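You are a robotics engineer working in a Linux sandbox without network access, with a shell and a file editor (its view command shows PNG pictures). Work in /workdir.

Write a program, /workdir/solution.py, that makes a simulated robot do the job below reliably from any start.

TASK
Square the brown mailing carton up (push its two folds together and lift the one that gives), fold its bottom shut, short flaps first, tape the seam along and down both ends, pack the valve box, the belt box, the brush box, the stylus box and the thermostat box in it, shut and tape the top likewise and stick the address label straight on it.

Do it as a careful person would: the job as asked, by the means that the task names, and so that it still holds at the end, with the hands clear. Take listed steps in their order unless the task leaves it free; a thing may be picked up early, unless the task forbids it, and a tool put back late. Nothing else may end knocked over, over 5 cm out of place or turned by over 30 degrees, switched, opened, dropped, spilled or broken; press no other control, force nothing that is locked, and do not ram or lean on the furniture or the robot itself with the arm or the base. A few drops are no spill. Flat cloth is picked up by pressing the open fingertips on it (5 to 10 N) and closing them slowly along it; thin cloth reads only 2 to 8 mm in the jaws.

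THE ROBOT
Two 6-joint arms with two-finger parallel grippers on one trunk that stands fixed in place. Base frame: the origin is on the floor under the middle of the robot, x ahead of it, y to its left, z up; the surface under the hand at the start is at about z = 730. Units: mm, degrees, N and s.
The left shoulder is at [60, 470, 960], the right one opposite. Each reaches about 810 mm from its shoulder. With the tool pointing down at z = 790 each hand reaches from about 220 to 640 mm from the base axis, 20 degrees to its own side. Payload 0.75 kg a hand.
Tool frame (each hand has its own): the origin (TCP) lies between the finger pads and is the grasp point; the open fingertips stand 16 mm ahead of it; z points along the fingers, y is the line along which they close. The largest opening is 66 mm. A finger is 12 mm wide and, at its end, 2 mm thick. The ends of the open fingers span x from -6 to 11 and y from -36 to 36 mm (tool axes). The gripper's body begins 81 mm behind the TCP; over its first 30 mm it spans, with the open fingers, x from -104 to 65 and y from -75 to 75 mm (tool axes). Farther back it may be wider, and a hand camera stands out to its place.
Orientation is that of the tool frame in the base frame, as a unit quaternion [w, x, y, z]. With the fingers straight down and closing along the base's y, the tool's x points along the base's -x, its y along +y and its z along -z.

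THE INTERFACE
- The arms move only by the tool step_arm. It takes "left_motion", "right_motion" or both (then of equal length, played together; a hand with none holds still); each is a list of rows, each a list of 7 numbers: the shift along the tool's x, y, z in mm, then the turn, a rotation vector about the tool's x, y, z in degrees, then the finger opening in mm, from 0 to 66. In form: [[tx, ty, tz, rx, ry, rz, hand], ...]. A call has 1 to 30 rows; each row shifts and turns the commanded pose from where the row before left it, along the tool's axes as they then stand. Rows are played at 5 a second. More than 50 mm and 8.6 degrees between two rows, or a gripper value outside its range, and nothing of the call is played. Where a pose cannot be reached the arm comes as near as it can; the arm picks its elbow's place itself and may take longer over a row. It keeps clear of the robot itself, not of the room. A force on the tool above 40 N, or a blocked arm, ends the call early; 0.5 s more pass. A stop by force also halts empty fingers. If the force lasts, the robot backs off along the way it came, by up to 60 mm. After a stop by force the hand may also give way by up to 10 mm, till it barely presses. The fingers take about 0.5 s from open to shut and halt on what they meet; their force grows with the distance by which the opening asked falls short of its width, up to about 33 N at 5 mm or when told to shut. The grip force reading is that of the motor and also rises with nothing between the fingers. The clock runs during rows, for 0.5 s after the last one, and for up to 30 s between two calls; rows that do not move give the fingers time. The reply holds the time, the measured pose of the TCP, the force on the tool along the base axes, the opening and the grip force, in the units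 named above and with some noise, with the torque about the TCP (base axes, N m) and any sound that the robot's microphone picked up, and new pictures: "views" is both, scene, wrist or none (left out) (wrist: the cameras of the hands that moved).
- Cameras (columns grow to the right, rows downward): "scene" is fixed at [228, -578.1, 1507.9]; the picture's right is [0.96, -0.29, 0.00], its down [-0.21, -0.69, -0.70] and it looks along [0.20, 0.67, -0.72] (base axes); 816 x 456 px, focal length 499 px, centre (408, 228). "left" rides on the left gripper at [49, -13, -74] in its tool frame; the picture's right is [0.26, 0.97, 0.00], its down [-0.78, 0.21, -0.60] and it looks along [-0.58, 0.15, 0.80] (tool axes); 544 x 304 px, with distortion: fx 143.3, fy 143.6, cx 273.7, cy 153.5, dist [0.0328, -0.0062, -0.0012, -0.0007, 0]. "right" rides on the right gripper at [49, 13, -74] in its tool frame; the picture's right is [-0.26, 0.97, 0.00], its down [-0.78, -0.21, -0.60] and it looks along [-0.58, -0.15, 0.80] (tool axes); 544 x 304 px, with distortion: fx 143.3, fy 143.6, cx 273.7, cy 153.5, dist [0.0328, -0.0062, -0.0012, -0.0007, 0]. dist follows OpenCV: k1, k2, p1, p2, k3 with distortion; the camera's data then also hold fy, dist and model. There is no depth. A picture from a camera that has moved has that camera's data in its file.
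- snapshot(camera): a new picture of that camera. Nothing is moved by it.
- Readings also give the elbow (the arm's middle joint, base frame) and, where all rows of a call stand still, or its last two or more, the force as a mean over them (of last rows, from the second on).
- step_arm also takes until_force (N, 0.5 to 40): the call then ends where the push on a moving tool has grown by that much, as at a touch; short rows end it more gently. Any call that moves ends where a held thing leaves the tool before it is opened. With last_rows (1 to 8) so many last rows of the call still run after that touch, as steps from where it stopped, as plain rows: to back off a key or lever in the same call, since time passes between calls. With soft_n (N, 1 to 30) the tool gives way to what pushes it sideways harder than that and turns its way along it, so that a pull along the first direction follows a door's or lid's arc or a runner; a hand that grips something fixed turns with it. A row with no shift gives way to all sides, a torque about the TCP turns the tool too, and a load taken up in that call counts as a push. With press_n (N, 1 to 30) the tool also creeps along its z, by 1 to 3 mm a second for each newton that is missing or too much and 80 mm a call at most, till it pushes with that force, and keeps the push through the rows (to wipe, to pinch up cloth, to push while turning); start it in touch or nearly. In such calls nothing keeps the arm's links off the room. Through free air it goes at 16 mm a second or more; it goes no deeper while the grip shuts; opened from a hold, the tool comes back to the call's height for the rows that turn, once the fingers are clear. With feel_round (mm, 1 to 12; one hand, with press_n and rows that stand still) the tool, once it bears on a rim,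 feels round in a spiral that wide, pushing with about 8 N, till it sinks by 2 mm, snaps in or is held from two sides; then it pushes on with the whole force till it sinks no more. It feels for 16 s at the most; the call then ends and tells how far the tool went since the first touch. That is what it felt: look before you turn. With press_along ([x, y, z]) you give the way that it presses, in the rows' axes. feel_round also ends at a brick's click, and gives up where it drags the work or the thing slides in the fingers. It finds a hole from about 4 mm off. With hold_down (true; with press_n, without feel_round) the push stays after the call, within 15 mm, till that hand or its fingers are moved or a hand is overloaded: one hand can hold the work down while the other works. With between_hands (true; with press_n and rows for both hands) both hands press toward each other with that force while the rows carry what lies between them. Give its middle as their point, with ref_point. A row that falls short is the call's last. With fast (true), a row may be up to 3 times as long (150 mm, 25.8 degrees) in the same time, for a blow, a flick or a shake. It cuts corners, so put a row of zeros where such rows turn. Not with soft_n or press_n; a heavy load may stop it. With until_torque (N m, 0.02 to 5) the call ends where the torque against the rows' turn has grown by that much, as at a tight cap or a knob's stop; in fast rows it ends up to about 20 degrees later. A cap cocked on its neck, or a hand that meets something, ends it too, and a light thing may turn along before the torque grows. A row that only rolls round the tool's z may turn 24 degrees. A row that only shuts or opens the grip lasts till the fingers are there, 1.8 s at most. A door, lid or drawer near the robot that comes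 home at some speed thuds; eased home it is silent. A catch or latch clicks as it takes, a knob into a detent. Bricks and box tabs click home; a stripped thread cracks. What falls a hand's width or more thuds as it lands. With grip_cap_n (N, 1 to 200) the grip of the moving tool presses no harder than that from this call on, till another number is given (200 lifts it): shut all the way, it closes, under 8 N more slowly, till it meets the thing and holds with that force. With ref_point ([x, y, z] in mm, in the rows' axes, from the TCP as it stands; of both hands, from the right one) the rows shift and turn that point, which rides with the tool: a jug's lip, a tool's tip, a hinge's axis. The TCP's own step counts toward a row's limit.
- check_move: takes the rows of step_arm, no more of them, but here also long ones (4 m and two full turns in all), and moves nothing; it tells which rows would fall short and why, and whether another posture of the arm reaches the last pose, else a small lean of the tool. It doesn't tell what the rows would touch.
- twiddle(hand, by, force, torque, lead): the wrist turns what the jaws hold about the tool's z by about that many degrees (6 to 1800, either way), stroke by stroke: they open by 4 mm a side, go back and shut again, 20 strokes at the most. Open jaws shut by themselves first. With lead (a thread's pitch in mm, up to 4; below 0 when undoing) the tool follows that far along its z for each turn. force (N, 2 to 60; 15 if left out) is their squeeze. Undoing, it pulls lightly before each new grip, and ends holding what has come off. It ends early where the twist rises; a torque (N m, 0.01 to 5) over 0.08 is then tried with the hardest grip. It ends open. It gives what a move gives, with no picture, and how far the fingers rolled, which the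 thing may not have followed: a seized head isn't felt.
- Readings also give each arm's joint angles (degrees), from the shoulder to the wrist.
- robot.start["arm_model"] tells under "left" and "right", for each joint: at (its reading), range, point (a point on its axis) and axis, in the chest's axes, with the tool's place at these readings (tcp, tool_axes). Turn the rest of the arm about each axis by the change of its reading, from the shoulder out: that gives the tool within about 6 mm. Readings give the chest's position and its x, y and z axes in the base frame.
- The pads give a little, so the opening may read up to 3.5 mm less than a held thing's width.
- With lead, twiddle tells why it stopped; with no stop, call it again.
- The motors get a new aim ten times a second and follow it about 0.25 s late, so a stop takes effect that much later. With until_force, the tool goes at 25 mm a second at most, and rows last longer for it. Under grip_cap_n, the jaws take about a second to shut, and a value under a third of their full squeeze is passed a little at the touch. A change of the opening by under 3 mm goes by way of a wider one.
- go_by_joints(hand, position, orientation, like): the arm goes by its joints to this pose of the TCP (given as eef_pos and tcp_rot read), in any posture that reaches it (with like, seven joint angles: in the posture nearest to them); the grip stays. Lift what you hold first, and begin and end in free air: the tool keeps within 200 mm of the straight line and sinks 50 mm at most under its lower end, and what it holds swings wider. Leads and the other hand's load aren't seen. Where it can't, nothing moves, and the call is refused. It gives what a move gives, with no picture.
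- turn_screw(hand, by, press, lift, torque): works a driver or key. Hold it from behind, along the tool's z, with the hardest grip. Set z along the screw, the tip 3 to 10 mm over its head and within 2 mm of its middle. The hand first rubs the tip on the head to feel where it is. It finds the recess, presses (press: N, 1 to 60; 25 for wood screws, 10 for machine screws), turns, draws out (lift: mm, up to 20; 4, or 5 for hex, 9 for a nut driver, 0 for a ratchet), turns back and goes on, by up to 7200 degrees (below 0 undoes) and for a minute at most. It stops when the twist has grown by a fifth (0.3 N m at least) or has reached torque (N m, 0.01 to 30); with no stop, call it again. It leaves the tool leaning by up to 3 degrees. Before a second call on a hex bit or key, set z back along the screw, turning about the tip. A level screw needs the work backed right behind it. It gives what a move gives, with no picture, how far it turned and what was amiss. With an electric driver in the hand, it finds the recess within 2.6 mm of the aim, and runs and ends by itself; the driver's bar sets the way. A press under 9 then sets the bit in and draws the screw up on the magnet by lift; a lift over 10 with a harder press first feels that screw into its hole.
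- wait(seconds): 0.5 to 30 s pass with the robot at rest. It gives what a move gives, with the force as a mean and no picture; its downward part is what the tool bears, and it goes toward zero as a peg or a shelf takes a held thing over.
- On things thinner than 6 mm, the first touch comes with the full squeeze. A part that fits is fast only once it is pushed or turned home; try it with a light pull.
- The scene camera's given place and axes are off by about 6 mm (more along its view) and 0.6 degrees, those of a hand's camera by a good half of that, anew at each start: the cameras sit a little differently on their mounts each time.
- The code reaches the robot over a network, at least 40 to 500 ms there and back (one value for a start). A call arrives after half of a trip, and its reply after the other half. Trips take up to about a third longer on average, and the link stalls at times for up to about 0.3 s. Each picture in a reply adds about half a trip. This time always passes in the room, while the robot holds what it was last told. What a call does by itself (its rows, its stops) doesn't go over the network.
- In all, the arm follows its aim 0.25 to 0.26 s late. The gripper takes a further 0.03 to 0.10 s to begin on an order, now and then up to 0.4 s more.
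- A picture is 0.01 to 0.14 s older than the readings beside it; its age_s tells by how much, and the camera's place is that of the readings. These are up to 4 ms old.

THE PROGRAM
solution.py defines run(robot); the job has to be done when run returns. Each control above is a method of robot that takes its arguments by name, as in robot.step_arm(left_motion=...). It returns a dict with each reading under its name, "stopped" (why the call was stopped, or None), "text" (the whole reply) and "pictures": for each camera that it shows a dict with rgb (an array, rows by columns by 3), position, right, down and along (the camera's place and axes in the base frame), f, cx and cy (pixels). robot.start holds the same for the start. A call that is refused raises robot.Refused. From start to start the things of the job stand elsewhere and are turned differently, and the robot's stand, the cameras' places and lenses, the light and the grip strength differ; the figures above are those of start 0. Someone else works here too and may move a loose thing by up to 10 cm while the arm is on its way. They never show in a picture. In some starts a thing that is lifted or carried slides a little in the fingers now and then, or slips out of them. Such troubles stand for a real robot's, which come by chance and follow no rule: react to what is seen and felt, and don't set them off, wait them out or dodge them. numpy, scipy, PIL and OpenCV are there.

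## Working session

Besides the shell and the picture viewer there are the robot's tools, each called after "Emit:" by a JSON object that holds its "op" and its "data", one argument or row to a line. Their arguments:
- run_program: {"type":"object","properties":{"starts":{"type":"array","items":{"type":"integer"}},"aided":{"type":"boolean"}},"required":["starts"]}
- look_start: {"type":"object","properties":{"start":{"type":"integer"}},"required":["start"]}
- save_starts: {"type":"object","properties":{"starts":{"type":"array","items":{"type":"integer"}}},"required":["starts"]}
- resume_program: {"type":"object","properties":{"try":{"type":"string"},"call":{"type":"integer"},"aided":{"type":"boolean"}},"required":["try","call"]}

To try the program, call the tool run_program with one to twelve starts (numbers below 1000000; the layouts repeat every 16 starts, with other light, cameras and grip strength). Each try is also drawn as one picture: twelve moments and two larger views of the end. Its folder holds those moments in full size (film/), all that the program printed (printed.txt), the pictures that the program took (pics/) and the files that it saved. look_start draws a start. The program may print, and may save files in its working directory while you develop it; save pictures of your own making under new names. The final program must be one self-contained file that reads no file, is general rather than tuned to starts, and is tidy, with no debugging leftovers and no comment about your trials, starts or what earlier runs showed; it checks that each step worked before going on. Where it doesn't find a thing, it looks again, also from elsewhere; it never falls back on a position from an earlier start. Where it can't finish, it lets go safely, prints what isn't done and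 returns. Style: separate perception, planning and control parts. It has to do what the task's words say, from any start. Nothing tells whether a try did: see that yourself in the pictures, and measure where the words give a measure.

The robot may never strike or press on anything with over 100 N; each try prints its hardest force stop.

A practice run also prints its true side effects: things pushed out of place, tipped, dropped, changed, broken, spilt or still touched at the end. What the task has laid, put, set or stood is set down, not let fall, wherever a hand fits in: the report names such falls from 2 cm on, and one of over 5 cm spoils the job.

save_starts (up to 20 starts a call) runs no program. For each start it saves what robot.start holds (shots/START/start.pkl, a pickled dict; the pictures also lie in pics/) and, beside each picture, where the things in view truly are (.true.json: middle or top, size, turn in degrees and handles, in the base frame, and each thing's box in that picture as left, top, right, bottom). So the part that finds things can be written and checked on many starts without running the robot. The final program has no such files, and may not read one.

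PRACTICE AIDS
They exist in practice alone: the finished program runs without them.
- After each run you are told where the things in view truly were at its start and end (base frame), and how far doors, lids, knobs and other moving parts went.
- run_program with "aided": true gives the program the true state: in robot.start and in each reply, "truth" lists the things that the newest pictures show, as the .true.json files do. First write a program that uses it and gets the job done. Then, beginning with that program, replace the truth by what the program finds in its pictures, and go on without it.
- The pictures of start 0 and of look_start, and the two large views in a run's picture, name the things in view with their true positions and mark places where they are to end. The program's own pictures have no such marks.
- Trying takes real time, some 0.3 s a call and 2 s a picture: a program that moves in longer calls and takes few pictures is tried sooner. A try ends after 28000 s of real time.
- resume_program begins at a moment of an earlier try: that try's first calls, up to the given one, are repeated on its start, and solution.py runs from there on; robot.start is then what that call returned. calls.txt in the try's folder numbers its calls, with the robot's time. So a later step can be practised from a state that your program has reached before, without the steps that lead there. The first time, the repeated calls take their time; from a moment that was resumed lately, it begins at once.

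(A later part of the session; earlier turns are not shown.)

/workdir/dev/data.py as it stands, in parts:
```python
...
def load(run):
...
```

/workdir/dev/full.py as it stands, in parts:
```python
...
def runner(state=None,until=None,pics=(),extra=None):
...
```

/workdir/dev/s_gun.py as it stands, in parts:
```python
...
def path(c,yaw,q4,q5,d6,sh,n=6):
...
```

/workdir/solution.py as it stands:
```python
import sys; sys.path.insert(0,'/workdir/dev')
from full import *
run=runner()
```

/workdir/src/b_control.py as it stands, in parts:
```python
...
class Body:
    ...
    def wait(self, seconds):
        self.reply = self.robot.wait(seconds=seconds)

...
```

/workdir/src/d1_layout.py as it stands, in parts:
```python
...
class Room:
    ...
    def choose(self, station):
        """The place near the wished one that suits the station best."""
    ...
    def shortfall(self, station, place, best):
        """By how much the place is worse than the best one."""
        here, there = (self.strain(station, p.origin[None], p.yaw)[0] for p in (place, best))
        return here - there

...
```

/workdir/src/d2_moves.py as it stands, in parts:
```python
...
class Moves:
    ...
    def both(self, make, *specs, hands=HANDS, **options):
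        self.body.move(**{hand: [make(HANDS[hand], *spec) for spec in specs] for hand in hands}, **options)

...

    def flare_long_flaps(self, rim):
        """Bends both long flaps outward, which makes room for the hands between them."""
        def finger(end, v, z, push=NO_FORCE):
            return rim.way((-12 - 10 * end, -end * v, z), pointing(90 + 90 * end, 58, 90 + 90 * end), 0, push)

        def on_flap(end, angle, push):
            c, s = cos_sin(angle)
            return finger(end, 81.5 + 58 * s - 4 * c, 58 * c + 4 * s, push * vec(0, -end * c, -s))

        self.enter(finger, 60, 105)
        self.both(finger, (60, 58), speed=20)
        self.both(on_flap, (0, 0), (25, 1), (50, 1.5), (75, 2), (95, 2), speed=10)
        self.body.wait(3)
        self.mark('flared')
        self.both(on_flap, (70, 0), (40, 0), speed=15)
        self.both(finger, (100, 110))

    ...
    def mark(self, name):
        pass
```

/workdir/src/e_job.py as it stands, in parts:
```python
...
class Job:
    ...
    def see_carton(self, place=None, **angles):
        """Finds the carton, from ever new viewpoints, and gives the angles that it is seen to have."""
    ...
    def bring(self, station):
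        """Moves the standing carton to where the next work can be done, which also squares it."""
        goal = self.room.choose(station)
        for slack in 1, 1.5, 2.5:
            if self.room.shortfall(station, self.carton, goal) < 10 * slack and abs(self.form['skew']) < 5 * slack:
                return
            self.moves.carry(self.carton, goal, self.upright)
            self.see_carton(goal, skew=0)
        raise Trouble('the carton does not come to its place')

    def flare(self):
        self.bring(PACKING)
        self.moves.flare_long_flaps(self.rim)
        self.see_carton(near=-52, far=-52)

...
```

```bash
cd /workdir; cat > /tmp/a.py <<'E'
import sys; sys.path.insert(0,'/workdir/dev')
from full import *
L=pickle.load(open(glob.glob('/workdir/runs/060_start28*/log.pkl')[0],'rb'))
for r in L:
    if 95<r['n']<=126:
        t=[t for t in r.get('truth',[]) if t['name'].endswith('carton')]
        kw=r.get('kw',{})
        print(r['n'],r.get('call'),{k:len(v) for k,v in kw.items() if k.endswith('motion')},r.get('clock'),r.get('left_eef_pos'),r.get('right_eef_pos'),r.get('left_force'),r.get('right_force'),t and (t[0]['centre'],t[0]['yaw']))
E
python3 /tmp/a.py; ls runs/060_start28*/film
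```

```text
96 step_arm {'left_motion': 22, 'right_motion': 22} 204.3 [343.7, 222.8, 1052.5] [324.6, -106.4, 1085.4] [0.6, -0.8, 2.4] [0.1, 1.0, 4.3] ([269.0, 59.0, 861.0], -95.0)
97 step_arm {'left_motion': 3, 'right_motion': 3} 205.7 [353.9, 222.1, 984.2] [337.4, -96.9, 994.1] [0.6, 0.1, 2.1] [0.0, 0.3, 1.2] ([269.0, 59.0, 861.0], -95.0)
98 step_arm {'left_motion': 4, 'right_motion': 4} 207.3 [352.6, 205.7, 878.5] [336.9, -85.8, 884.1] [-2.2, 1.6, 2.7] [1.6, 0.9, 2.9] ([269.0, 59.0, 861.0], -95.0)
99 step_arm {'left_motion': 1, 'right_motion': 1} 208.3 [355.3, 206.1, 876.3] [333.3, -82.9, 878.5] [-4.4, -0.1, 1.7] [-0.5, -1.8, 0.8] ([269.0, 59.0, 861.0], -95.0)
100 step_arm {'right_motion': 1} 209.3 [355.5, 206.1, 876.3] [333.5, -83.9, 879.2] [-4.3, 0.7, 2.8] [1.4, 3.7, -3.3] ([269.0, 59.0, 861.0], -95.0)
101 step_arm {'left_motion': 6, 'right_motion': 6} 211.3 [357.8, 187.3, 877.0] [338.7, -60.5, 881.1] [-2.7, 20.1, 3.0] [-3.4, -19.2, 3.5] ([269.0, 70.0, 862.0], -97.0)
102 step_arm {'left_motion': 5, 'right_motion': 5} 213.2 [342.7, 185.3, 895.6] [339.2, -41.5, 900.5] [8.6, 5.7, -3.4] [-5.3, -9.4, 0.8] ([222.0, 70.0, 870.0], -116.0)
103 step_arm {'left_motion': 5, 'right_motion': 5} 215.0 [336.6, 186.7, 876.8] [354.8, -58.1, 880.2] [1.0, -0.9, 1.6] [0.6, 1.2, 1.3] ([222.0, 73.0, 861.0], -110.0)
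104 step_arm {'left_motion': 2, 'right_motion': 2} 216.2 [338.4, 203.2, 876.1] [356.3, -74.5, 878.4] [3.3, -2.5, -3.5] [5.1, 5.5, -2.2] ([223.0, 79.0, 861.0], -108.0)
105 step_arm {'left_motion': 4, 'right_motion': 4} 217.9 [336.4, 215.2, 961.8] [354.5, -84.2, 971.1] [2.3, -1.9, -4.4] [0.1, 0.1, -3.8] ([223.0, 79.0, 861.0], -108.0)
106 step_arm {'left_motion': 3, 'right_motion': 3} 219.3 [329.6, 216.6, 1029.8] [346.8, -91.7, 1070.6] [4.6, -1.0, -2.6] [0.0, -0.4, -4.3] ([223.0, 79.0, 861.0], -108.0)
107 step_arm {'left_motion': 21, 'right_motion': 21} 224.4 [240.8, 257.6, 1162.1] [261.5, -141.9, 1158.9] [0.6, 0.7, -2.8] [1.0, 0.0, -3.3] ([223.0, 79.0, 861.0], -108.0)
108 wait {} 225.7 [239.2, 257.5, 1162.4] [261.3, -142.1, 1159.4] [1.5, 0.2, -3.0] [1.0, 0.2, -4.3] ([223.0, 79.0, 861.0], -108.0)
109 snapshot {} None None None None None ([223.0, 79.0, 861.0], -108.0)
110 snapshot {} None None None None None ([223.0, 79.0, 861.0], -108.0)
111 step_arm {'left_motion': 25, 'right_motion': 25} 232.9 [337.5, 223.4, 1050.7] [245.8, -96.0, 1084.8] [-0.6, -0.4, 2.3] [2.5, 5.6, 1.5] ([223.0, 79.0, 861.0], -108.0)
112 step_arm {'left_motion': 3, 'right_motion': 3} 234.3 [346.9, 222.5, 982.1] [253.7, -80.5, 994.0] [-0.7, -1.0, 1.6] [1.4, 0.6, 2.6] ([223.0, 79.0, 861.0], -108.0)
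113 step_arm {'left_motion': 4, 'right_motion': 4} 236.1 [345.0, 207.9, 876.2] [260.0, -70.6, 880.1] [-0.3, 0.6, 1.9] [1.8, -0.5, 1.8] ([223.0, 79.0, 861.0], -108.0)
114 step_arm {'right_motion': 1} 237.1 [345.1, 207.8, 875.0] [257.2, -71.5, 882.9] [0.7, 0.6, 2.0] [2.7, 4.6, -3.3] ([223.0, 79.0, 861.0], -108.0)
115 step_arm {'left_motion': 6, 'right_motion': 6} 239.2 [339.4, 185.3, 874.8] [264.3, -50.8, 884.2] [8.2, 13.7, -3.7] [-7.0, -18.0, 3.0] ([226.0, 92.0, 862.0], -109.0)
116 step_arm {'left_motion': 11, 'right_motion': 11} 242.3 [339.6, 182.5, 894.6] [336.7, -46.8, 899.4] [6.8, 3.3, -4.2] [-6.3, -8.9, 0.5] ([220.0, 67.0, 870.0], -114.0)
117 step_arm {'left_motion': 5, 'right_motion': 5} 244.1 [337.5, 186.8, 873.0] [353.0, -60.7, 879.5] [0.0, -0.4, 2.8] [1.8, 1.0, 3.0] ([222.0, 74.0, 861.0], -109.0)
118 step_arm {'left_motion': 2, 'right_motion': 2} 245.3 [338.9, 204.6, 877.0] [352.3, -76.5, 880.8] [4.5, -2.0, -4.7] [5.8, 5.4, -2.3] ([222.0, 76.0, 861.0], -108.0)
119 step_arm {'left_motion': 4, 'right_motion': 4} 247.0 [337.7, 215.3, 963.0] [353.2, -90.1, 969.3] [2.6, -1.3, -3.9] [0.5, 1.0, -3.2] ([222.0, 76.0, 861.0], -108.0)
120 step_arm {'left_motion': 3, 'right_motion': 3} 248.4 [330.7, 216.8, 1029.5] [345.7, -97.4, 1066.5] [2.4, 0.3, -2.9] [-0.8, 0.2, -3.6] ([222.0, 76.0, 861.0], -108.0)
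121 step_arm {'left_motion': 21, 'right_motion': 21} 253.4 [242.4, 254.6, 1161.3] [269.4, -149.4, 1164.0] [0.1, 0.5, -3.4] [0.9, -0.6, -4.4] ([222.0, 76.0, 861.0], -108.0)
122 wait {} 254.7 [241.0, 254.7, 1162.4] [269.6, -149.6, 1164.5] [-0.8, 0.5, -3.5] [1.0, 0.4, -3.2] ([222.0, 76.0, 861.0], -108.0)
123 snapshot {} None None None None None ([222.0, 76.0, 861.0], -108.0)
124 snapshot {} None None None None None ([222.0, 76.0, 861.0], -108.0)
125 step_arm {'left_motion': 25, 'right_motion': 25} 262.2 [336.3, 218.6, 1049.2] [243.6, -102.3, 1087.1] [0.8, -0.2, 1.8] [2.7, 5.1, 1.2] ([222.0, 76.0, 861.0], -108.0)
126 step_arm {'left_motion': 3, 'right_motion': 3} 263.7 [347.3, 217.8, 981.0] [251.5, -87.0, 998.5] [-1.6, 0.3, 1.5] [0.7, 0.3, 3.2] ([222.0, 76.0, 861.0], -108.0)
00_0s.png
01_22s.png
02_46s.png
03_57s.png
04_77s.png
05_98s.png
06_121s.png
07_146s.png
08_180s.png
09_204s.png
10_247s.png
11_288s.png
```

```bash
cd /workdir; for d in runs/05[6-9]* runs/060*; do echo $d $(stat -c '%y' $d/solution.py | cut -c12-19) $(stat -c '%y' $d/ck_0.pkl 2>/dev/null| cut -c12-19) $(stat -c '%y' $d/log.pkl | cut -c12-19) $(stat -c '%y' $d/film.png | cut -c12-19) $(tail -1 $d/calls.txt | cut -c1-60); done; cat dev/dry3.py dev/data.py | head -90
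```

```text
runs/056_start0 05:15:00 05:16:44 00:00:00 36 54.3 s snapshot
runs/056_start1 05:15:52 05:17:19 00:00:00 36 54.1 s snapshot
runs/056_start2 05:15:53 05:17:23 00:00:00 36 50.0 s snapshot
runs/056_start3 05:15:00 05:16:55 00:00:00 36 66.3 s snapshot
runs/056_start4 05:15:00 05:16:36 00:00:00 36 49.6 s snapshot
runs/056_start5 05:15:00 05:16:39 00:00:00 36 49.8 s snapshot
runs/056_start6 05:15:53 05:17:18 00:00:00 36 52.3 s snapshot
runs/056_start7 05:15:49 05:17:19 00:00:00 36 58.5 s snapshot
runs/057_start10 05:18:18 05:19:29 00:00:00 36 50.5 s snapshot
runs/057_start11 05:18:57 05:20:04 00:00:00 36 49.1 s snapshot
runs/057_start12 05:18:22 05:19:41 00:00:00 36 54.6 s snapshot
runs/057_start13 05:18:57 05:20:08 00:00:00 36 49.9 s snapshot
runs/057_start14 05:18:18 05:19:32 00:00:00 36 50.3 s snapshot
runs/057_start15 05:18:19 05:19:34 00:00:00 36 49.7 s snapshot
runs/057_start8 05:18:55 05:20:04 00:00:00 36 50.6 s snapshot
runs/057_start9 05:18:55 05:20:03 00:00:00 36 48.6 s snapshot
runs/058_start3 05:44:56 05:44:57 05:49:23 00:00:00 97 177.1 s go_by_joints
runs/058_start7 05:44:56 05:44:57 05:51:43 00:00:00 125 265.6 s snapshot
runs/059_start12 05:53:57 05:53:58 05:59:15 00:00:00 108 206.9 s go_by_joints
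runs/059_start3 05:53:56 05:53:57 06:01:00 00:00:00 126 277.6 s go_by_joints
runs/060_start19 06:06:07 06:06:08 06:12:56 00:00:00 168 284.1 s go_by_joints
runs/060_start28 06:06:06 06:06:07 06:12:47 00:00:00 140 287.7 s go_by_joints
from dry2 import *
class FakeEyes:
    def shoot(s,*c): return []
    def carton(s,v,form,guess,*a): return guess,form
    def find(s,v,shape,guess,*a): return guess
    def confirm(s,v,shape,place): return place
    def __getattr__(s,k): return lambda *a,**kw: True
class Rec3(Rec):
    carton=property(lambda s:s.job.room.carton and (s.job.room.carton[0],s.job.room.carton[1:]))
    def width(s,h): return 22 if h=='right' else BOXES[s.tag.split()[2]][1]-2 if s.tag.startswith('pack') else 0
def dry(s,upto=99):
    W=world(s); j=Job.__new__(Job); b=Rec3(); b.job=j
    j.body,j.eyes,j.room=b,FakeEyes(),Room(dict(W)); j.moves=Moves(b,j.room); j.carton=W[FLAT]; j.form={}
    for name,step in j.steps()[1:upto]:
        b.tag=name
        try: step()
        except Trouble as e: print(s,name,'TROUBLE',e,[f'{f.name}:{f.lineno}' for f in traceback.extract_tb(e.__traceback__)[1:-1]])
    return b,W
def report(b,W,margin=12):
    out={}; things=dict(W)
    for tag,where,swing,rec,carton in b.log:
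        if tag.startswith('pack'): things.pop(BOX_SHAPES[tag.split()[2]],None)
        B=Room(things).blocks(); names=['slab','back','leaflet','feeder','label','gun','handle','board']+['box']*5; w={}
        for h,(P,Q,moving) in rec.items():
            if not moving: continue
            P=P.reshape(-1,3)
            for n,(p,lo,hi) in list(zip(names,B))+([('carton',(carton[0],*carton[1]))] if swing and carton else []):
                if (n in('gun','handle') and (where.startswith(('take_gun','put_gun')))) or (n in ('label','feeder') and where.startswith('take_label')) or (n=='board' and where.startswith('pick')): continue
                d=distance(P,p,lo,hi).min()
                if d<margin+6*swing: w[h[0]+':'+n]=d
            if Q[:,2].min()<38: w[h[0]+':q3']=Q[:,2].min()
            if np.abs(Q[:,4]).min()<8 and not swing: w[h[0]+':q5']=np.abs(Q[:,4]).min()
            if np.abs(Q[:,[3,5]]).max()>174: w[h[0]+':lim']=180-np.abs(Q[:,[3,5]]).max()
            if np.abs(np.diff(Q,axis=0)).max()>18: w[h[0]+':step']=-np.abs(np.diff(Q,axis=0)).max()
        gap=min(np.linalg.norm(l[:,None]-r[None],axis=2).min() for l,r in zip(rec['left'][0],rec['right'][0]))
        if gap<20+10*swing: w['hands']=gap
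        for k,d in w.items(): key=(tag.replace(' the','').replace(' ','_')[:14],where.split(':')[0]+'~'*swing,k); out[key]=min(out.get(key,999),d)
    return out
if __name__=='__main__':
    allw={}
    for s in map(int,sys.argv[1:]) if sys.argv[1:] else range(16):
        b,W=dry(s)
        for k,d in report(b,W).items(): allw.setdefault(k,[]).append(f'{s}={d:.0f}')
    print('time',b.t)
    for k,v in allw.items(): print(*k,*v)
import sys; sys.path.insert(0,'/workdir/dev')
from exp import *
def load(run):
    L=pickle.load(open(glob.glob(f'/workdir/runs/{run}/log.pkl')[0],'rb')); views=[]; T={}; last=None
    for r in L:
        if 'left_eef_pos' in r: last=r
        for t in r.get('truth',[]): T.setdefault(t['name'],t)
        for c,p in r.get('pictures',{}).items():
            v=View(c,p,last); v.n=r['n']; v.raw=p['rgb']; v.truth={t['name']:t for t in r.get('truth',[])}; views.append(v)
    for c in RIG_SPREAD:
        vs=[v for v in views if v.camera==c]
        if vs:
            k=colour_cast(vs[:8])
            for v in vs: v.cast=k
    return views,T
def flat_truth(T):
    d=V(*T['brown mailing carton back wall']['pivot']); t=T.get('brown mailing carton') or T['brown mailing carton inside']
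    return Place(V(*(d-190*heading(t['yaw']))[:2],730),t['yaw'])
def draw(v,things,window=2,scale=1):
    im=v.raw[...,::-1].copy(); im[(v.clear==0)]//=2; im[(v.clear==0),0]+=40
    im=cv2.resize(im,None,fx=scale,fy=scale,interpolation=cv2.INTER_CUBIC)
    for s,p in things.items():
        l,px,n,f=edges(v,s,p,window)
        for u,ok in zip(v.project(p.origin+l@p.R.T),f): cv2.circle(im,tuple(int(round(x)) for x in (u+.5)*scale-.5),1,(255,255,0) if ok else (0,0,255),-1)
    return im
def sheet(ims,cols=3,scale=1,out='/workdir/viz/m.png'):
    h,w=ims[0].shape[:2]; ims=[cv2.resize(i,(int(w*scale),int(h*scale)),interpolation=cv2.INTER_AREA) for i in ims]
    while len(ims)%cols: ims.append(ims[0]*0)
    cv2.imwrite(out,np.vstack([np.hstack(ims[i:i+cols]) for i in range(0,len(ims),cols)]))
```

```bash
cd /workdir; python3 - <<'E'
import re
p='src/d2_moves.py'; s=open(p).read()
s=s.replace('''    def flare_long_flaps(self, rim):''','''    def flare_long_flaps(self, rim, angle):''')
s=s.replace('''        self.both(on_flap, (0, 0), (25, 1), (50, 1.5), (75, 2), (95, 2), speed=10)
        self.body.wait(3)
        self.mark('flared')
        self.both(on_flap, (70, 0), (40, 0), speed=15)
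''','''        self.both(on_flap, (0, 0), (25, 1), speed=10)
        self.both(on_flap, (50, 1.5), speed=10)
        self.both(on_flap, ((50 + angle) / 2, 2), (angle, 2), speed=10)
        self.body.wait(3)
        self.mark('flared')
        self.both(on_flap, (0.7 * angle, 0), (0.4 * angle, 0), speed=15)
''')
open(p,'w').write(s)
p='src/e_job.py'; s=open(p).read()
s=s.replace('''        """Moves the standing carton to where the next work can be done, which also squares it."""
        goal = self.room.choose(station)
        for slack in 1, 1.5, 2.5:
            if self.room.shortfall(station, self.carton, goal) < 10 * slack and abs(self.form['skew']) < 5 * slack:
                return
''','''        """Moves the standing carton to where the next work can be done. A tube with no flap folded is limp and is spared that."""
        goal, limp = self.room.choose(station), not self.upright and self.form['left'] == 0
        for slack in 10, 15, 25:
            if self.room.shortfall(station, self.carton, goal) < slack + 15 * limp:
                return
''')
s=s.replace('''        self.moves.flare_long_flaps(self.rim)
        self.see_carton(near=-52, far=-52)''','''        angle = 95 if self.upright else 62
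        self.moves.flare_long_flaps(self.rim, angle)
        self.see_carton(near=-0.55 * angle, far=-0.55 * angle)''')
open(p,'w').write(s)
E
cat > solution.py <<'E'
import sys; sys.path.insert(0,'/workdir/dev')
from full import *
run=runner(pics=('held','valve','thermostat','c','e'))
E
cd dev; time python3 dry3.py 0 3 7 12
```

```text
tape whole False
tape whole False
tape whole False
tape whole False
tape whole False
tape whole False
tape whole False
tape whole False
time 783.8999999999992
spread_long_bo flare_long_flaps~ hands 0=25 3=25 7=25 12=25
spread_long_to flare_long_flaps~ hands 0=25 3=25 7=25 12=25
pack_stylus_bo stow~ l:carton 0=18
square_carton_ square_up r:handle 7=8
packrmostat_bo stow~ l:carton 7=16
pack_belt_box stow~ l:carton 12=18
fold_long_top_ fold_long_flaps r:slab 12=7
real	0m30.796s
user	0m28.097s
sys	0m2.610s
```

Emit:
{"op": "run_program", "data": {
  "starts": [0,2,5,7,9,12],
  "aided": true
}}

```text
start 0: the program ran to its end; ended at 1010 s after 515 calls; force stops 0; side effects: none; picture: runs/061_start0/film.png
truly, at the start (base frame, mm): brown mailing carton middle [394.0, 5.0, 732.0], turned -94.0 degrees; valve box middle [498.0, 416.0, 758.0], turned -32.0 degrees; brown mailing carton inside top [350.0, 8.0, 813.0], turned -94.0 degrees; belt box middle [445.0, 312.0, 751.0], turned -32.0 degrees; brush box middle [391.0, 477.0, 753.0], turned -32.0 degrees; stylus box middle [358.0, 361.0, 750.0], turned -32.0 degrees; thermostat box middle [294.0, 418.0, 755.0], turned -32.0 degrees; address label middle [545.0, -254.0, 805.0], turned -104.0 degrees; brown mailing carton left bottom flap middle [309.0, 41.0, 738.0], turned to 0.0 degrees (shut 90.0, open 0.0); brown mailing carton front bottom flap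 middle [303.0, 11.0, 732.0], turned to 0.0 degrees (shut 90.0, open 0.0); brown mailing carton left wall middle [396.0, 35.0, 738.0], turned to 2.0 degrees (shut 90.0, open 0.0); brown mailing carton back bottom flap middle [292.0, -149.0, 741.0], turned to 0.0 degrees (shut 90.0, open 0.0); brown mailing carton back wall middle [383.0, -155.0, 741.0], turned to 178.0 degrees (shut 90.0, open 0.0); brown mailing carton right bottom flap middle [294.0, -179.0, 735.0], turned to -0.0 degrees (shut 90.0, open 0.0); brown mailing carton left top flap middle [483.0, 29.0, 738.0], turned to 0.0 degrees (shut 90.0, open 0.0); order board middle [397.0, 401.0, 734.0], turned -122.0 degrees
truly, at the end (base frame, mm): brown mailing carton middle [421.0, 79.0, 782.0], turned -96.0 degrees; address label middle [297.0, 62.0, 835.0], turned 6.0 degrees; brown mailing carton left top flap middle [348.0, 156.0, 829.0], turned to 90.0 degrees (shut 90.0, open 0.0); brown mailing carton left wall middle [350.0, 196.0, 782.0], turned to 88.2 degrees (shut 90.0, open 0.0)
truly, parts that move: brown mailing carton left bottom flap turns from 90 (shut) to 0 (open) degrees: 0 at the start, 0 to 156.2 on the way, 89.7 at the end; brown mailing carton front bottom flap turns from 90 (shut) to 0 (open) degrees: 0 at the start, -48.8 to 90.3 on the way, 90.1 at the end; brown mailing carton left wall turns from 90 (shut) to 0 (open) degrees: 2 at the start, 2 to 97 on the way, 88.2 at the end; brown mailing carton back bottom flap turns from 90 (shut) to 0 (open) degrees: 0 at the start, -58.7 to 90.3 on the way, 90 at the end; brown mailing carton back wall turns from 90 (shut) to 0 (open) degrees: 178 at the start, 45 to 178 on the way, 91.8 at the end; brown mailing carton right bottom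 flap turns from 90 (shut) to 0 (open) degrees: -0 at the start, -0 to 142 on the way, 89.8 at the end; brown mailing carton left top flap turns from 90 (shut) to 0 (open) degrees: 0 at the start, 0 to 130.7 on the way, 90 at the end; brown mailing carton right wall turns from 90 (shut) to 0 (open) degrees: 2 at the start, 2 to 135 on the way, 88.2 at the end
DONE

start 2: the program ran to its end; ended at 192 s after 97 calls; force stops 0; side effects: none; picture: runs/061_start2/film.png
truly, at the start (base frame, mm): brown mailing carton middle [327.0, -16.0, 732.0], turned -93.0 degrees; valve box middle [292.0, 283.0, 758.0], turned 178.0 degrees; brown mailing carton inside top [283.0, -14.0, 813.0], turned -93.0 degrees; belt box middle [287.0, 400.0, 751.0], turned 178.0 degrees; brush box middle [415.0, 282.0, 753.0], turned 178.0 degrees; stylus box middle [387.0, 400.0, 750.0], turned 178.0 degrees; thermostat box middle [471.0, 382.0, 755.0], turned 178.0 degrees; address label middle [509.0, -280.0, 805.0], turned -90.0 degrees; brown mailing carton left wall middle [329.0, 14.0, 738.0], turned to 2.0 degrees (shut 90.0, open 0.0); brown mailing carton left bottom flap middle [241.0, 18.0, 738.0], turned to 0.0 degrees (shut 90.0, open 0.0); brown mailing carton front bottom flap middle [236.0, -11.0, 732.0], turned to 0.0 degrees (shut 90.0, open 0.0); brown mailing carton left top flap middle [416.0, 9.0, 738.0], turned to 0.0 degrees (shut 90.0, open 0.0); order board middle [373.0, 346.0, 734.0], turned 88.0 degrees; brown mailing carton front top flap middle [418.0, -22.0, 732.0], turned to 0.0 degrees (shut 90.0, open 0.0); brown mailing carton back wall middle [318.0, -176.0, 741.0], turned to 178.0 degrees (shut 90.0, open 0.0); brown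 mailing carton back bottom flap middle [227.0, -171.0, 741.0], turned to 0.0 degrees (shut 90.0, open 0.0)
truly, at the end (base frame, mm): brown mailing carton middle [267.0, 34.0, 861.0], turned -91.0 degrees; valve box middle [292.0, 283.0, 758.0], turned 178.0 degrees; brown mailing carton inside top [349.0, 31.0, 906.0], turned -91.0 degrees; belt box middle [287.0, 400.0, 751.0], turned 178.0 degrees; brush box middle [415.0, 282.0, 753.0], turned 178.0 degrees; stylus box middle [387.0, 400.0, 750.0], turned 178.0 degrees; thermostat box middle [471.0, 382.0, 755.0], turned 178.0 degrees; address label middle [509.0, -280.0, 805.0], turned -90.0 degrees; brown mailing carton front bottom flap middle [252.0, 34.0, 950.0], turned to -21.4 degrees (shut 90.0, open 0.0); brown mailing carton right bottom flap middle [346.0, -38.0, 911.0], turned to 86.3 degrees (shut 90.0, open 0.0); brown mailing carton left bottom flap middle [352.0, 105.0, 905.0], turned to 95.1 degrees (shut 90.0, open 0.0); brown mailing carton right wall middle [346.0, -78.0, 861.0], turned to 91.5 degrees (shut 90.0, open 0.0); brown mailing carton left wall middle [352.0, 145.0, 861.0], turned to 91.5 degrees (shut 90.0, open 0.0); brown mailing carton back bottom flap middle [452.0, 33.0, 947.0], turned to -31.1 degrees (shut 90.0, open 0.0); brown mailing carton back wall middle [431.0, 34.0, 861.0], turned to 88.5 degrees (shut 90.0, open 0.0); brown mailing carton right top flap middle [346.0, -78.0, 774.0], turned to -0.0 degrees (shut 90.0, open 0.0)
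truly, parts that move: brown mailing carton left wall turns from 90 (shut) to 0 (open) degrees: 2 at the start, 2 to 96.8 on the way, 91.5 at the end; brown mailing carton left bottom flap turns from 90 (shut) to 0 (open) degrees: 0 at the start, 0 to 156.8 on the way, 95.1 at the end; brown mailing carton front bottom flap turns from 90 (shut) to 0 (open) degrees: 0 at the start, -42.5 to 0.1 on the way, -21.4 at the end; brown mailing carton left top flap turns from 90 (shut) to 0 (open) degrees: 0 at the start, 0 to 0 on the way, -0 at the end; brown mailing carton front top flap turns from 90 (shut) to 0 (open) degrees: 0 at the start, -0.7 to 1.6 on the way, 1.6 at the end; brown mailing carton back wall turns from 90 (shut) to 0 (open) degrees: 178 at the start, 45 to 178 on the way, 88.5 at the end; brown mailing carton back bottom flap turns from 90 (shut) to 0 (open) degrees: 0 at the start, -58.8 to 0 on the way, -31.1 at the end; brown mailing carton back top flap turns from 90 (shut) to 0 (open) degrees: 0 at the start, -0.2 to 1.1 on the way, -0.2 at the end
FAILED fold the long bottom flaps Trouble('the right hand cannot reach [ 166.   51. 1002.]')

start 5: the program ran to its end; ended at 206 s after 110 calls; force stops 0; side effects: none; picture: runs/061_start5/film.png
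truly, at the start (base frame, mm): brown mailing carton middle [367.0, -19.0, 732.0], turned -81.0 degrees; valve box middle [282.0, 302.0, 758.0], turned 172.0 degrees; brown mailing carton inside top [323.0, -25.0, 813.0], turned -81.0 degrees; belt box middle [288.0, 419.0, 751.0], turned 172.0 degrees; brush box middle [404.0, 289.0, 753.0], turned 172.0 degrees; stylus box middle [388.0, 410.0, 750.0], turned 172.0 degrees; thermostat box middle [469.0, 383.0, 755.0], turned 172.0 degrees; address label middle [559.0, -330.0, 805.0], turned -90.0 degrees; brown mailing carton left wall middle [363.0, 11.0, 738.0], turned to 2.0 degrees (shut 90.0, open 0.0); brown mailing carton left bottom flap middle [276.0, -2.0, 738.0], turned to 0.0 degrees (shut 90.0, open 0.0); brown mailing carton front bottom flap middle [277.0, -32.0, 732.0], turned to 0.0 degrees (shut 90.0, open 0.0); brown mailing carton back wall middle [391.0, -177.0, 741.0], turned to 178.0 degrees (shut 90.0, open 0.0); brown mailing carton back bottom flap middle [301.0, -190.0, 741.0], turned to 0.0 degrees (shut 90.0, open 0.0); brown mailing carton left top flap middle [449.0, 24.0, 738.0], turned to 0.0 degrees (shut 90.0, open 0.0); brown mailing carton front top flap middle [457.0, -5.0, 732.0], turned to 0.0 degrees (shut 90.0, open 0.0); order board middle [368.0, 357.0, 734.0], turned 82.0 degrees
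truly, at the end (base frame, mm): brown mailing carton middle [261.0, 44.0, 861.0], turned -90.0 degrees; valve box middle [282.0, 302.0, 758.0], turned 172.0 degrees; brown mailing carton inside top [342.0, 43.0, 906.0], turned -90.0 degrees; belt box middle [288.0, 419.0, 751.0], turned 172.0 degrees; brush box middle [404.0, 289.0, 753.0], turned 172.0 degrees; stylus box middle [388.0, 410.0, 750.0], turned 172.0 degrees; thermostat box middle [469.0, 383.0, 755.0], turned 172.0 degrees; address label middle [559.0, -330.0, 805.0], turned -90.0 degrees; brown mailing carton front bottom flap middle [242.0, 44.0, 949.0], turned to -26.6 degrees (shut 90.0, open 0.0); brown mailing carton right bottom flap middle [342.0, -27.0, 911.0], turned to 86.4 degrees (shut 90.0, open 0.0); brown mailing carton left bottom flap middle [343.0, 115.0, 905.0], turned to 94.6 degrees (shut 90.0, open 0.0); brown mailing carton left wall middle [343.0, 156.0, 861.0], turned to 90.5 degrees (shut 90.0, open 0.0); brown mailing carton right wall middle [342.0, -68.0, 861.0], turned to 90.5 degrees (shut 90.0, open 0.0); brown mailing carton back bottom flap middle [447.0, 45.0, 946.0], turned to -34.6 degrees (shut 90.0, open 0.0); brown mailing carton back wall middle [424.0, 45.0, 861.0], turned to 89.5 degrees (shut 90.0, open 0.0); brown mailing carton left top flap middle [343.0, 156.0, 774.0], turned to -0.0 degrees (shut 90.0, open 0.0)
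truly, parts that move: brown mailing carton left wall turns from 90 (shut) to 0 (open) degrees: 2 at the start, 2 to 100.7 on the way, 90.5 at the end; brown mailing carton left bottom flap turns from 90 (shut) to 0 (open) degrees: 0 at the start, 0 to 155.9 on the way, 94.6 at the end; brown mailing carton front bottom flap turns from 90 (shut) to 0 (open) degrees: 0 at the start, -51.4 to 0.4 on the way, -26.6 at the end; brown mailing carton back wall turns from 90 (shut) to 0 (open) degrees: 178 at the start, 45 to 178 on the way, 89.5 at the end; brown mailing carton back bottom flap turns from 90 (shut) to 0 (open) degrees: 0 at the start, -64.4 to 0.1 on the way, -34.6 at the end; brown mailing carton left top flap turns from 90 (shut) to 0 (open) degrees: 0 at the start, 0 to 0 on the way, -0 at the end; brown mailing carton front top flap turns from 90 (shut) to 0 (open) degrees: 0 at the start, -0.8 to 2.2 on the way, 1.5 at the end; brown mailing carton back top flap turns from 90 (shut) to 0 (open) degrees: 0 at the start, 0 to 0 on the way, 0 at the end
FAILED fold the long bottom flaps Trouble('the right hand cannot reach [ 171.   51. 1002.]')

start 7: the program ran to its end; ended at 386 s after 185 calls; force stops 0; side effects: order gun is still touched; picture: runs/061_start7/film.png
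truly, at the start (base frame, mm): valve box middle [430.0, 458.0, 758.0], turned 98.0 degrees; brown mailing carton inside top [445.0, 105.0, 813.0], turned -90.0 degrees; belt box middle [543.0, 484.0, 751.0], turned 98.0 degrees; brush box middle [451.0, 337.0, 753.0], turned 98.0 degrees; stylus box middle [562.0, 386.0, 750.0], turned 98.0 degrees; thermostat box middle [559.0, 301.0, 755.0], turned 98.0 degrees; address label middle [659.0, -230.0, 805.0], turned -90.0 degrees; brown mailing carton back bottom flap middle [399.0, -55.0, 741.0], turned to 0.0 degrees (shut 90.0, open 0.0); brown mailing carton right bottom flap middle [403.0, -85.0, 735.0], turned to -0.0 degrees (shut 90.0, open 0.0); brown mailing carton front bottom flap middle [399.0, 105.0, 732.0], turned to 0.0 degrees (shut 90.0, open 0.0); brown mailing carton left bottom flap middle [403.0, 135.0, 738.0], turned to 0.0 degrees (shut 90.0, open 0.0); brown mailing carton back wall middle [490.0, -55.0, 741.0], turned to 178.0 degrees (shut 90.0, open 0.0); brown mailing carton right wall middle [490.0, -85.0, 735.0], turned to 2.0 degrees (shut 90.0, open 0.0); brown mailing carton left wall middle [490.0, 135.0, 738.0], turned to 2.0 degrees (shut 90.0, open 0.0); order board middle [506.0, 390.0, 734.0], turned 8.0 degrees; brown mailing carton back top flap middle [581.0, -55.0, 741.0], turned to 0.0 degrees (shut 90.0, open 0.0)
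truly, at the end (base frame, mm): brown mailing carton middle [344.0, -54.0, 861.0], turned -71.0 degrees; valve box middle [430.0, 458.0, 758.0], turned 98.0 degrees; brown mailing carton inside top [421.0, -28.0, 906.0], turned -71.0 degrees; belt box middle [543.0, 484.0, 751.0], turned 98.0 degrees; brush box middle [451.0, 337.0, 753.0], turned 98.0 degrees; stylus box middle [562.0, 386.0, 750.0], turned 98.0 degrees; thermostat box middle [559.0, 301.0, 755.0], turned 98.0 degrees; address label middle [659.0, -230.0, 805.0], turned -90.0 degrees; red tape gun middle [477.0, -143.0, 1211.0], turned 77.0 degrees; brown mailing carton front bottom flap middle [371.0, -45.0, 941.0], turned to 44.9 degrees (shut 90.0, open 0.0); brown mailing carton back bottom flap middle [480.0, -15.0, 947.0], turned to 32.1 degrees (shut 90.0, open 0.0); brown mailing carton left bottom flap middle [398.0, 36.0, 905.0], turned to 94.4 degrees (shut 90.0, open 0.0); brown mailing carton right bottom flap middle [446.0, -98.0, 909.0], turned to 88.4 degrees (shut 90.0, open 0.0); brown mailing carton left wall middle [387.0, 75.0, 861.0], turned to 87.6 degrees (shut 90.0, open 0.0); brown mailing carton back wall middle [501.0, -8.0, 861.0], turned to 92.4 degrees (shut 90.0, open 0.0); brown mailing carton right wall middle [458.0, -137.0, 861.0], turned to 87.6 degrees (shut 90.0, open 0.0)
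truly, parts that move: brown mailing carton back bottom flap turns from 90 (shut) to 0 (open) degrees: 0 at the start, -61.6 to 57.7 on the way, 32.1 at the end; brown mailing carton right bottom flap turns from 90 (shut) to 0 (open) degrees: -0 at the start, -0 to 144.6 on the way, 88.4 at the end; brown mailing carton front bottom flap turns from 90 (shut) to 0 (open) degrees: 0 at the start, -40.1 to 90.3 on the way, 44.9 at the end; brown mailing carton left bottom flap turns from 90 (shut) to 0 (open) degrees: 0 at the start, 0 to 156.7 on the way, 94.4 at the end; brown mailing carton back wall turns from 90 (shut) to 0 (open) degrees: 178 at the start, 45 to 178 on the way, 92.4 at the end; brown mailing carton right wall turns from 90 (shut) to 0 (open) degrees: 2 at the start, 2 to 135 on the way, 87.6 at the end; brown mailing carton left wall turns from 90 (shut) to 0 (open) degrees: 2 at the start, 2 to 103.8 on the way, 87.6 at the end; brown mailing carton back top flap turns from 90 (shut) to 0 (open) degrees: 0 at the start, 0 to 3.2 on the way, 3.2 at the end
FAILED tape the bottom Trouble('the tape gun does not get round the corner')

start 9: the program ran to its end; ended at 322 s after 171 calls; force stops 0; side effects: order gun is still touched; picture: runs/061_start9/film.png
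truly, at the start (base frame, mm): brown mailing carton middle [390.0, 55.0, 732.0], turned -90.0 degrees; valve box middle [315.0, 469.0, 758.0], turned 87.0 degrees; brown mailing carton inside top [345.0, 55.0, 813.0], turned -90.0 degrees; belt box middle [431.0, 473.0, 751.0], turned 87.0 degrees; brush box middle [313.0, 346.0, 753.0], turned 87.0 degrees; stylus box middle [431.0, 373.0, 750.0], turned 87.0 degrees; thermostat box middle [412.0, 290.0, 755.0], turned 87.0 degrees; address label middle [559.0, -280.0, 805.0], turned -90.0 degrees; order board middle [377.0, 388.0, 734.0], turned -3.0 degrees; brown mailing carton back bottom flap middle [299.0, -105.0, 741.0], turned to 0.0 degrees (shut 90.0, open 0.0); brown mailing carton front bottom flap middle [299.0, 55.0, 732.0], turned to 0.0 degrees (shut 90.0, open 0.0); brown mailing carton back wall middle [390.0, -105.0, 741.0], turned to 178.0 degrees (shut 90.0, open 0.0); brown mailing carton left bottom flap middle [303.0, 85.0, 738.0], turned to 0.0 degrees (shut 90.0, open 0.0); brown mailing carton left wall middle [390.0, 85.0, 738.0], turned to 2.0 degrees (shut 90.0, open 0.0); brown mailing carton back top flap middle [481.0, -105.0, 741.0], turned to 0.0 degrees (shut 90.0, open 0.0); brown mailing carton front top flap middle [481.0, 55.0, 732.0], turned to 0.0 degrees (shut 90.0, open 0.0)
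truly, at the end (base frame, mm): brown mailing carton middle [324.0, 1.0, 861.0], turned -79.0 degrees; valve box middle [315.0, 469.0, 758.0], turned 87.0 degrees; brown mailing carton inside top [405.0, 17.0, 906.0], turned -79.0 degrees; belt box middle [431.0, 473.0, 751.0], turned 87.0 degrees; brush box middle [313.0, 346.0, 753.0], turned 87.0 degrees; stylus box middle [431.0, 373.0, 750.0], turned 87.0 degrees; thermostat box middle [412.0, 290.0, 755.0], turned 87.0 degrees; address label middle [559.0, -280.0, 805.0], turned -90.0 degrees; red tape gun middle [426.0, 15.0, 1062.0], turned -9.0 degrees; brown mailing carton front bottom flap middle [331.0, 2.0, 952.0], turned to 10.1 degrees (shut 90.0, open 0.0); brown mailing carton back bottom flap middle [454.0, 20.0, 936.0], turned to 53.5 degrees (shut 90.0, open 0.0); brown mailing carton left bottom flap middle [389.0, 83.0, 905.0], turned to 94.6 degrees (shut 90.0, open 0.0); brown mailing carton right bottom flap middle [421.0, -56.0, 909.0], turned to 89.0 degrees (shut 90.0, open 0.0); brown mailing carton left wall middle [383.0, 124.0, 861.0], turned to 87.6 degrees (shut 90.0, open 0.0); brown mailing carton back wall middle [486.0, 27.0, 861.0], turned to 92.4 degrees (shut 90.0, open 0.0); brown mailing carton right wall middle [427.0, -96.0, 861.0], turned to 87.6 degrees (shut 90.0, open 0.0)
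truly, parts that move: brown mailing carton back bottom flap turns from 90 (shut) to 0 (open) degrees: 0 at the start, -57.3 to 90.7 on the way, 53.5 at the end; brown mailing carton front bottom flap turns from 90 (shut) to 0 (open) degrees: 0 at the start, -47 to 26.3 on the way, 10.1 at the end; brown mailing carton back wall turns from 90 (shut) to 0 (open) degrees: 178 at the start, 45 to 178 on the way, 92.4 at the end; brown mailing carton left bottom flap turns from 90 (shut) to 0 (open) degrees: 0 at the start, 0 to 156.2 on the way, 94.6 at the end; brown mailing carton left wall turns from 90 (shut) to 0 (open) degrees: 2 at the start, 2 to 97.2 on the way, 87.6 at the end; brown mailing carton back top flap turns from 90 (shut) to 0 (open) degrees: 0 at the start, 0 to 10.6 on the way, 10.6 at the end; brown mailing carton front top flap turns from 90 (shut) to 0 (open) degrees: 0 at the start, -0.8 to 0.7 on the way, -0.8 at the end; brown mailing carton left top flap turns from 90 (shut) to 0 (open) degrees: 0 at the start, 0 to 2.5 on the way, 1.4 at the end
FAILED tape the bottom Trouble('stopped in row 5 (right hand): the arm was blocked; the commanded pose is now the measured one')

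start 12: the program ran to its end; ended at 224 s after 110 calls; force stops 0; side effects: none; picture: runs/061_start12/film.png
truly, at the start (base frame, mm): brown mailing carton middle [310.0, 18.0, 732.0], turned -94.0 degrees; valve box middle [422.0, 444.0, 758.0], turned 11.0 degrees; brown mailing carton inside top [266.0, 21.0, 813.0], turned -94.0 degrees; belt box middle [453.0, 332.0, 751.0], turned 11.0 degrees; brush box middle [302.0, 418.0, 753.0], turned 11.0 degrees; stylus box middle [356.0, 309.0, 750.0], turned 11.0 degrees; thermostat box middle [270.0, 308.0, 755.0], turned 11.0 degrees; address label middle [492.0, -262.0, 805.0], turned -95.0 degrees; brown mailing carton left top flap middle [399.0, 43.0, 738.0], turned to 0.0 degrees (shut 90.0, open 0.0); brown mailing carton left wall middle [312.0, 48.0, 738.0], turned to 2.0 degrees (shut 90.0, open 0.0); brown mailing carton front top flap middle [401.0, 12.0, 732.0], turned to 0.0 degrees (shut 90.0, open 0.0); brown mailing carton left bottom flap middle [225.0, 54.0, 738.0], turned to 0.0 degrees (shut 90.0, open 0.0); brown mailing carton back wall middle [300.0, -141.0, 741.0], turned to 178.0 degrees (shut 90.0, open 0.0); brown mailing carton back top flap middle [391.0, -147.0, 741.0], turned to 0.0 degrees (shut 90.0, open 0.0); brown mailing carton front bottom flap middle [219.0, 24.0, 732.0], turned to 0.0 degrees (shut 90.0, open 0.0); brown mailing carton back bottom flap middle [209.0, -135.0, 741.0], turned to 0.0 degrees (shut 90.0, open 0.0)
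truly, at the end (base frame, mm): brown mailing carton middle [268.0, 64.0, 861.0], turned -93.0 degrees; valve box middle [422.0, 444.0, 758.0], turned 11.0 degrees; brown mailing carton inside top [350.0, 60.0, 906.0], turned -93.0 degrees; belt box middle [453.0, 332.0, 751.0], turned 11.0 degrees; brush box middle [302.0, 418.0, 753.0], turned 11.0 degrees; stylus box middle [356.0, 309.0, 750.0], turned 11.0 degrees; thermostat box middle [270.0, 308.0, 755.0], turned 11.0 degrees; address label middle [492.0, -262.0, 805.0], turned -95.0 degrees; brown mailing carton front bottom flap middle [251.0, 65.0, 949.0], turned to -25.3 degrees (shut 90.0, open 0.0); brown mailing carton right bottom flap middle [346.0, -12.0, 911.0], turned to 86.1 degrees (shut 90.0, open 0.0); brown mailing carton left bottom flap middle [354.0, 131.0, 905.0], turned to 94.9 degrees (shut 90.0, open 0.0); brown mailing carton right wall middle [344.0, -52.0, 861.0], turned to 89.9 degrees (shut 90.0, open 0.0); brown mailing carton left wall middle [356.0, 171.0, 861.0], turned to 89.9 degrees (shut 90.0, open 0.0); brown mailing carton back bottom flap middle [451.0, 55.0, 948.0], turned to -29.1 degrees (shut 90.0, open 0.0); brown mailing carton back wall middle [432.0, 56.0, 861.0], turned to 90.1 degrees (shut 90.0, open 0.0); brown mailing carton right top flap middle [344.0, -52.0, 774.0], turned to 0.0 degrees (shut 90.0, open 0.0)
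truly, parts that move: brown mailing carton left top flap turns from 90 (shut) to 0 (open) degrees: 0 at the start, 0 to 0 on the way, 0 at the end; brown mailing carton left wall turns from 90 (shut) to 0 (open) degrees: 2 at the start, 2 to 95 on the way, 89.9 at the end; brown mailing carton front top flap turns from 90 (shut) to 0 (open) degrees: 0 at the start, 0 to 0.2 on the way, 0.2 at the end; brown mailing carton left bottom flap turns from 90 (shut) to 0 (open) degrees: 0 at the start, 0 to 156.4 on the way, 94.9 at the end; brown mailing carton back wall turns from 90 (shut) to 0 (open) degrees: 178 at the start, 45 to 178 on the way, 90.1 at the end; brown mailing carton back top flap turns from 90 (shut) to 0 (open) degrees: 0 at the start, 0 to 2.1 on the way, 0.8 at the end; brown mailing carton front bottom flap turns from 90 (shut) to 0 (open) degrees: 0 at the start, -49.4 to 0.1 on the way, -25.3 at the end; brown mailing carton back bottom flap turns from 90 (shut) to 0 (open) degrees: 0 at the start, -55.6 to 0 on the way, -29.1 at the end
FAILED fold the long bottom flaps Trouble('the right hand cannot reach [ 171.   80. 1002.]')
```

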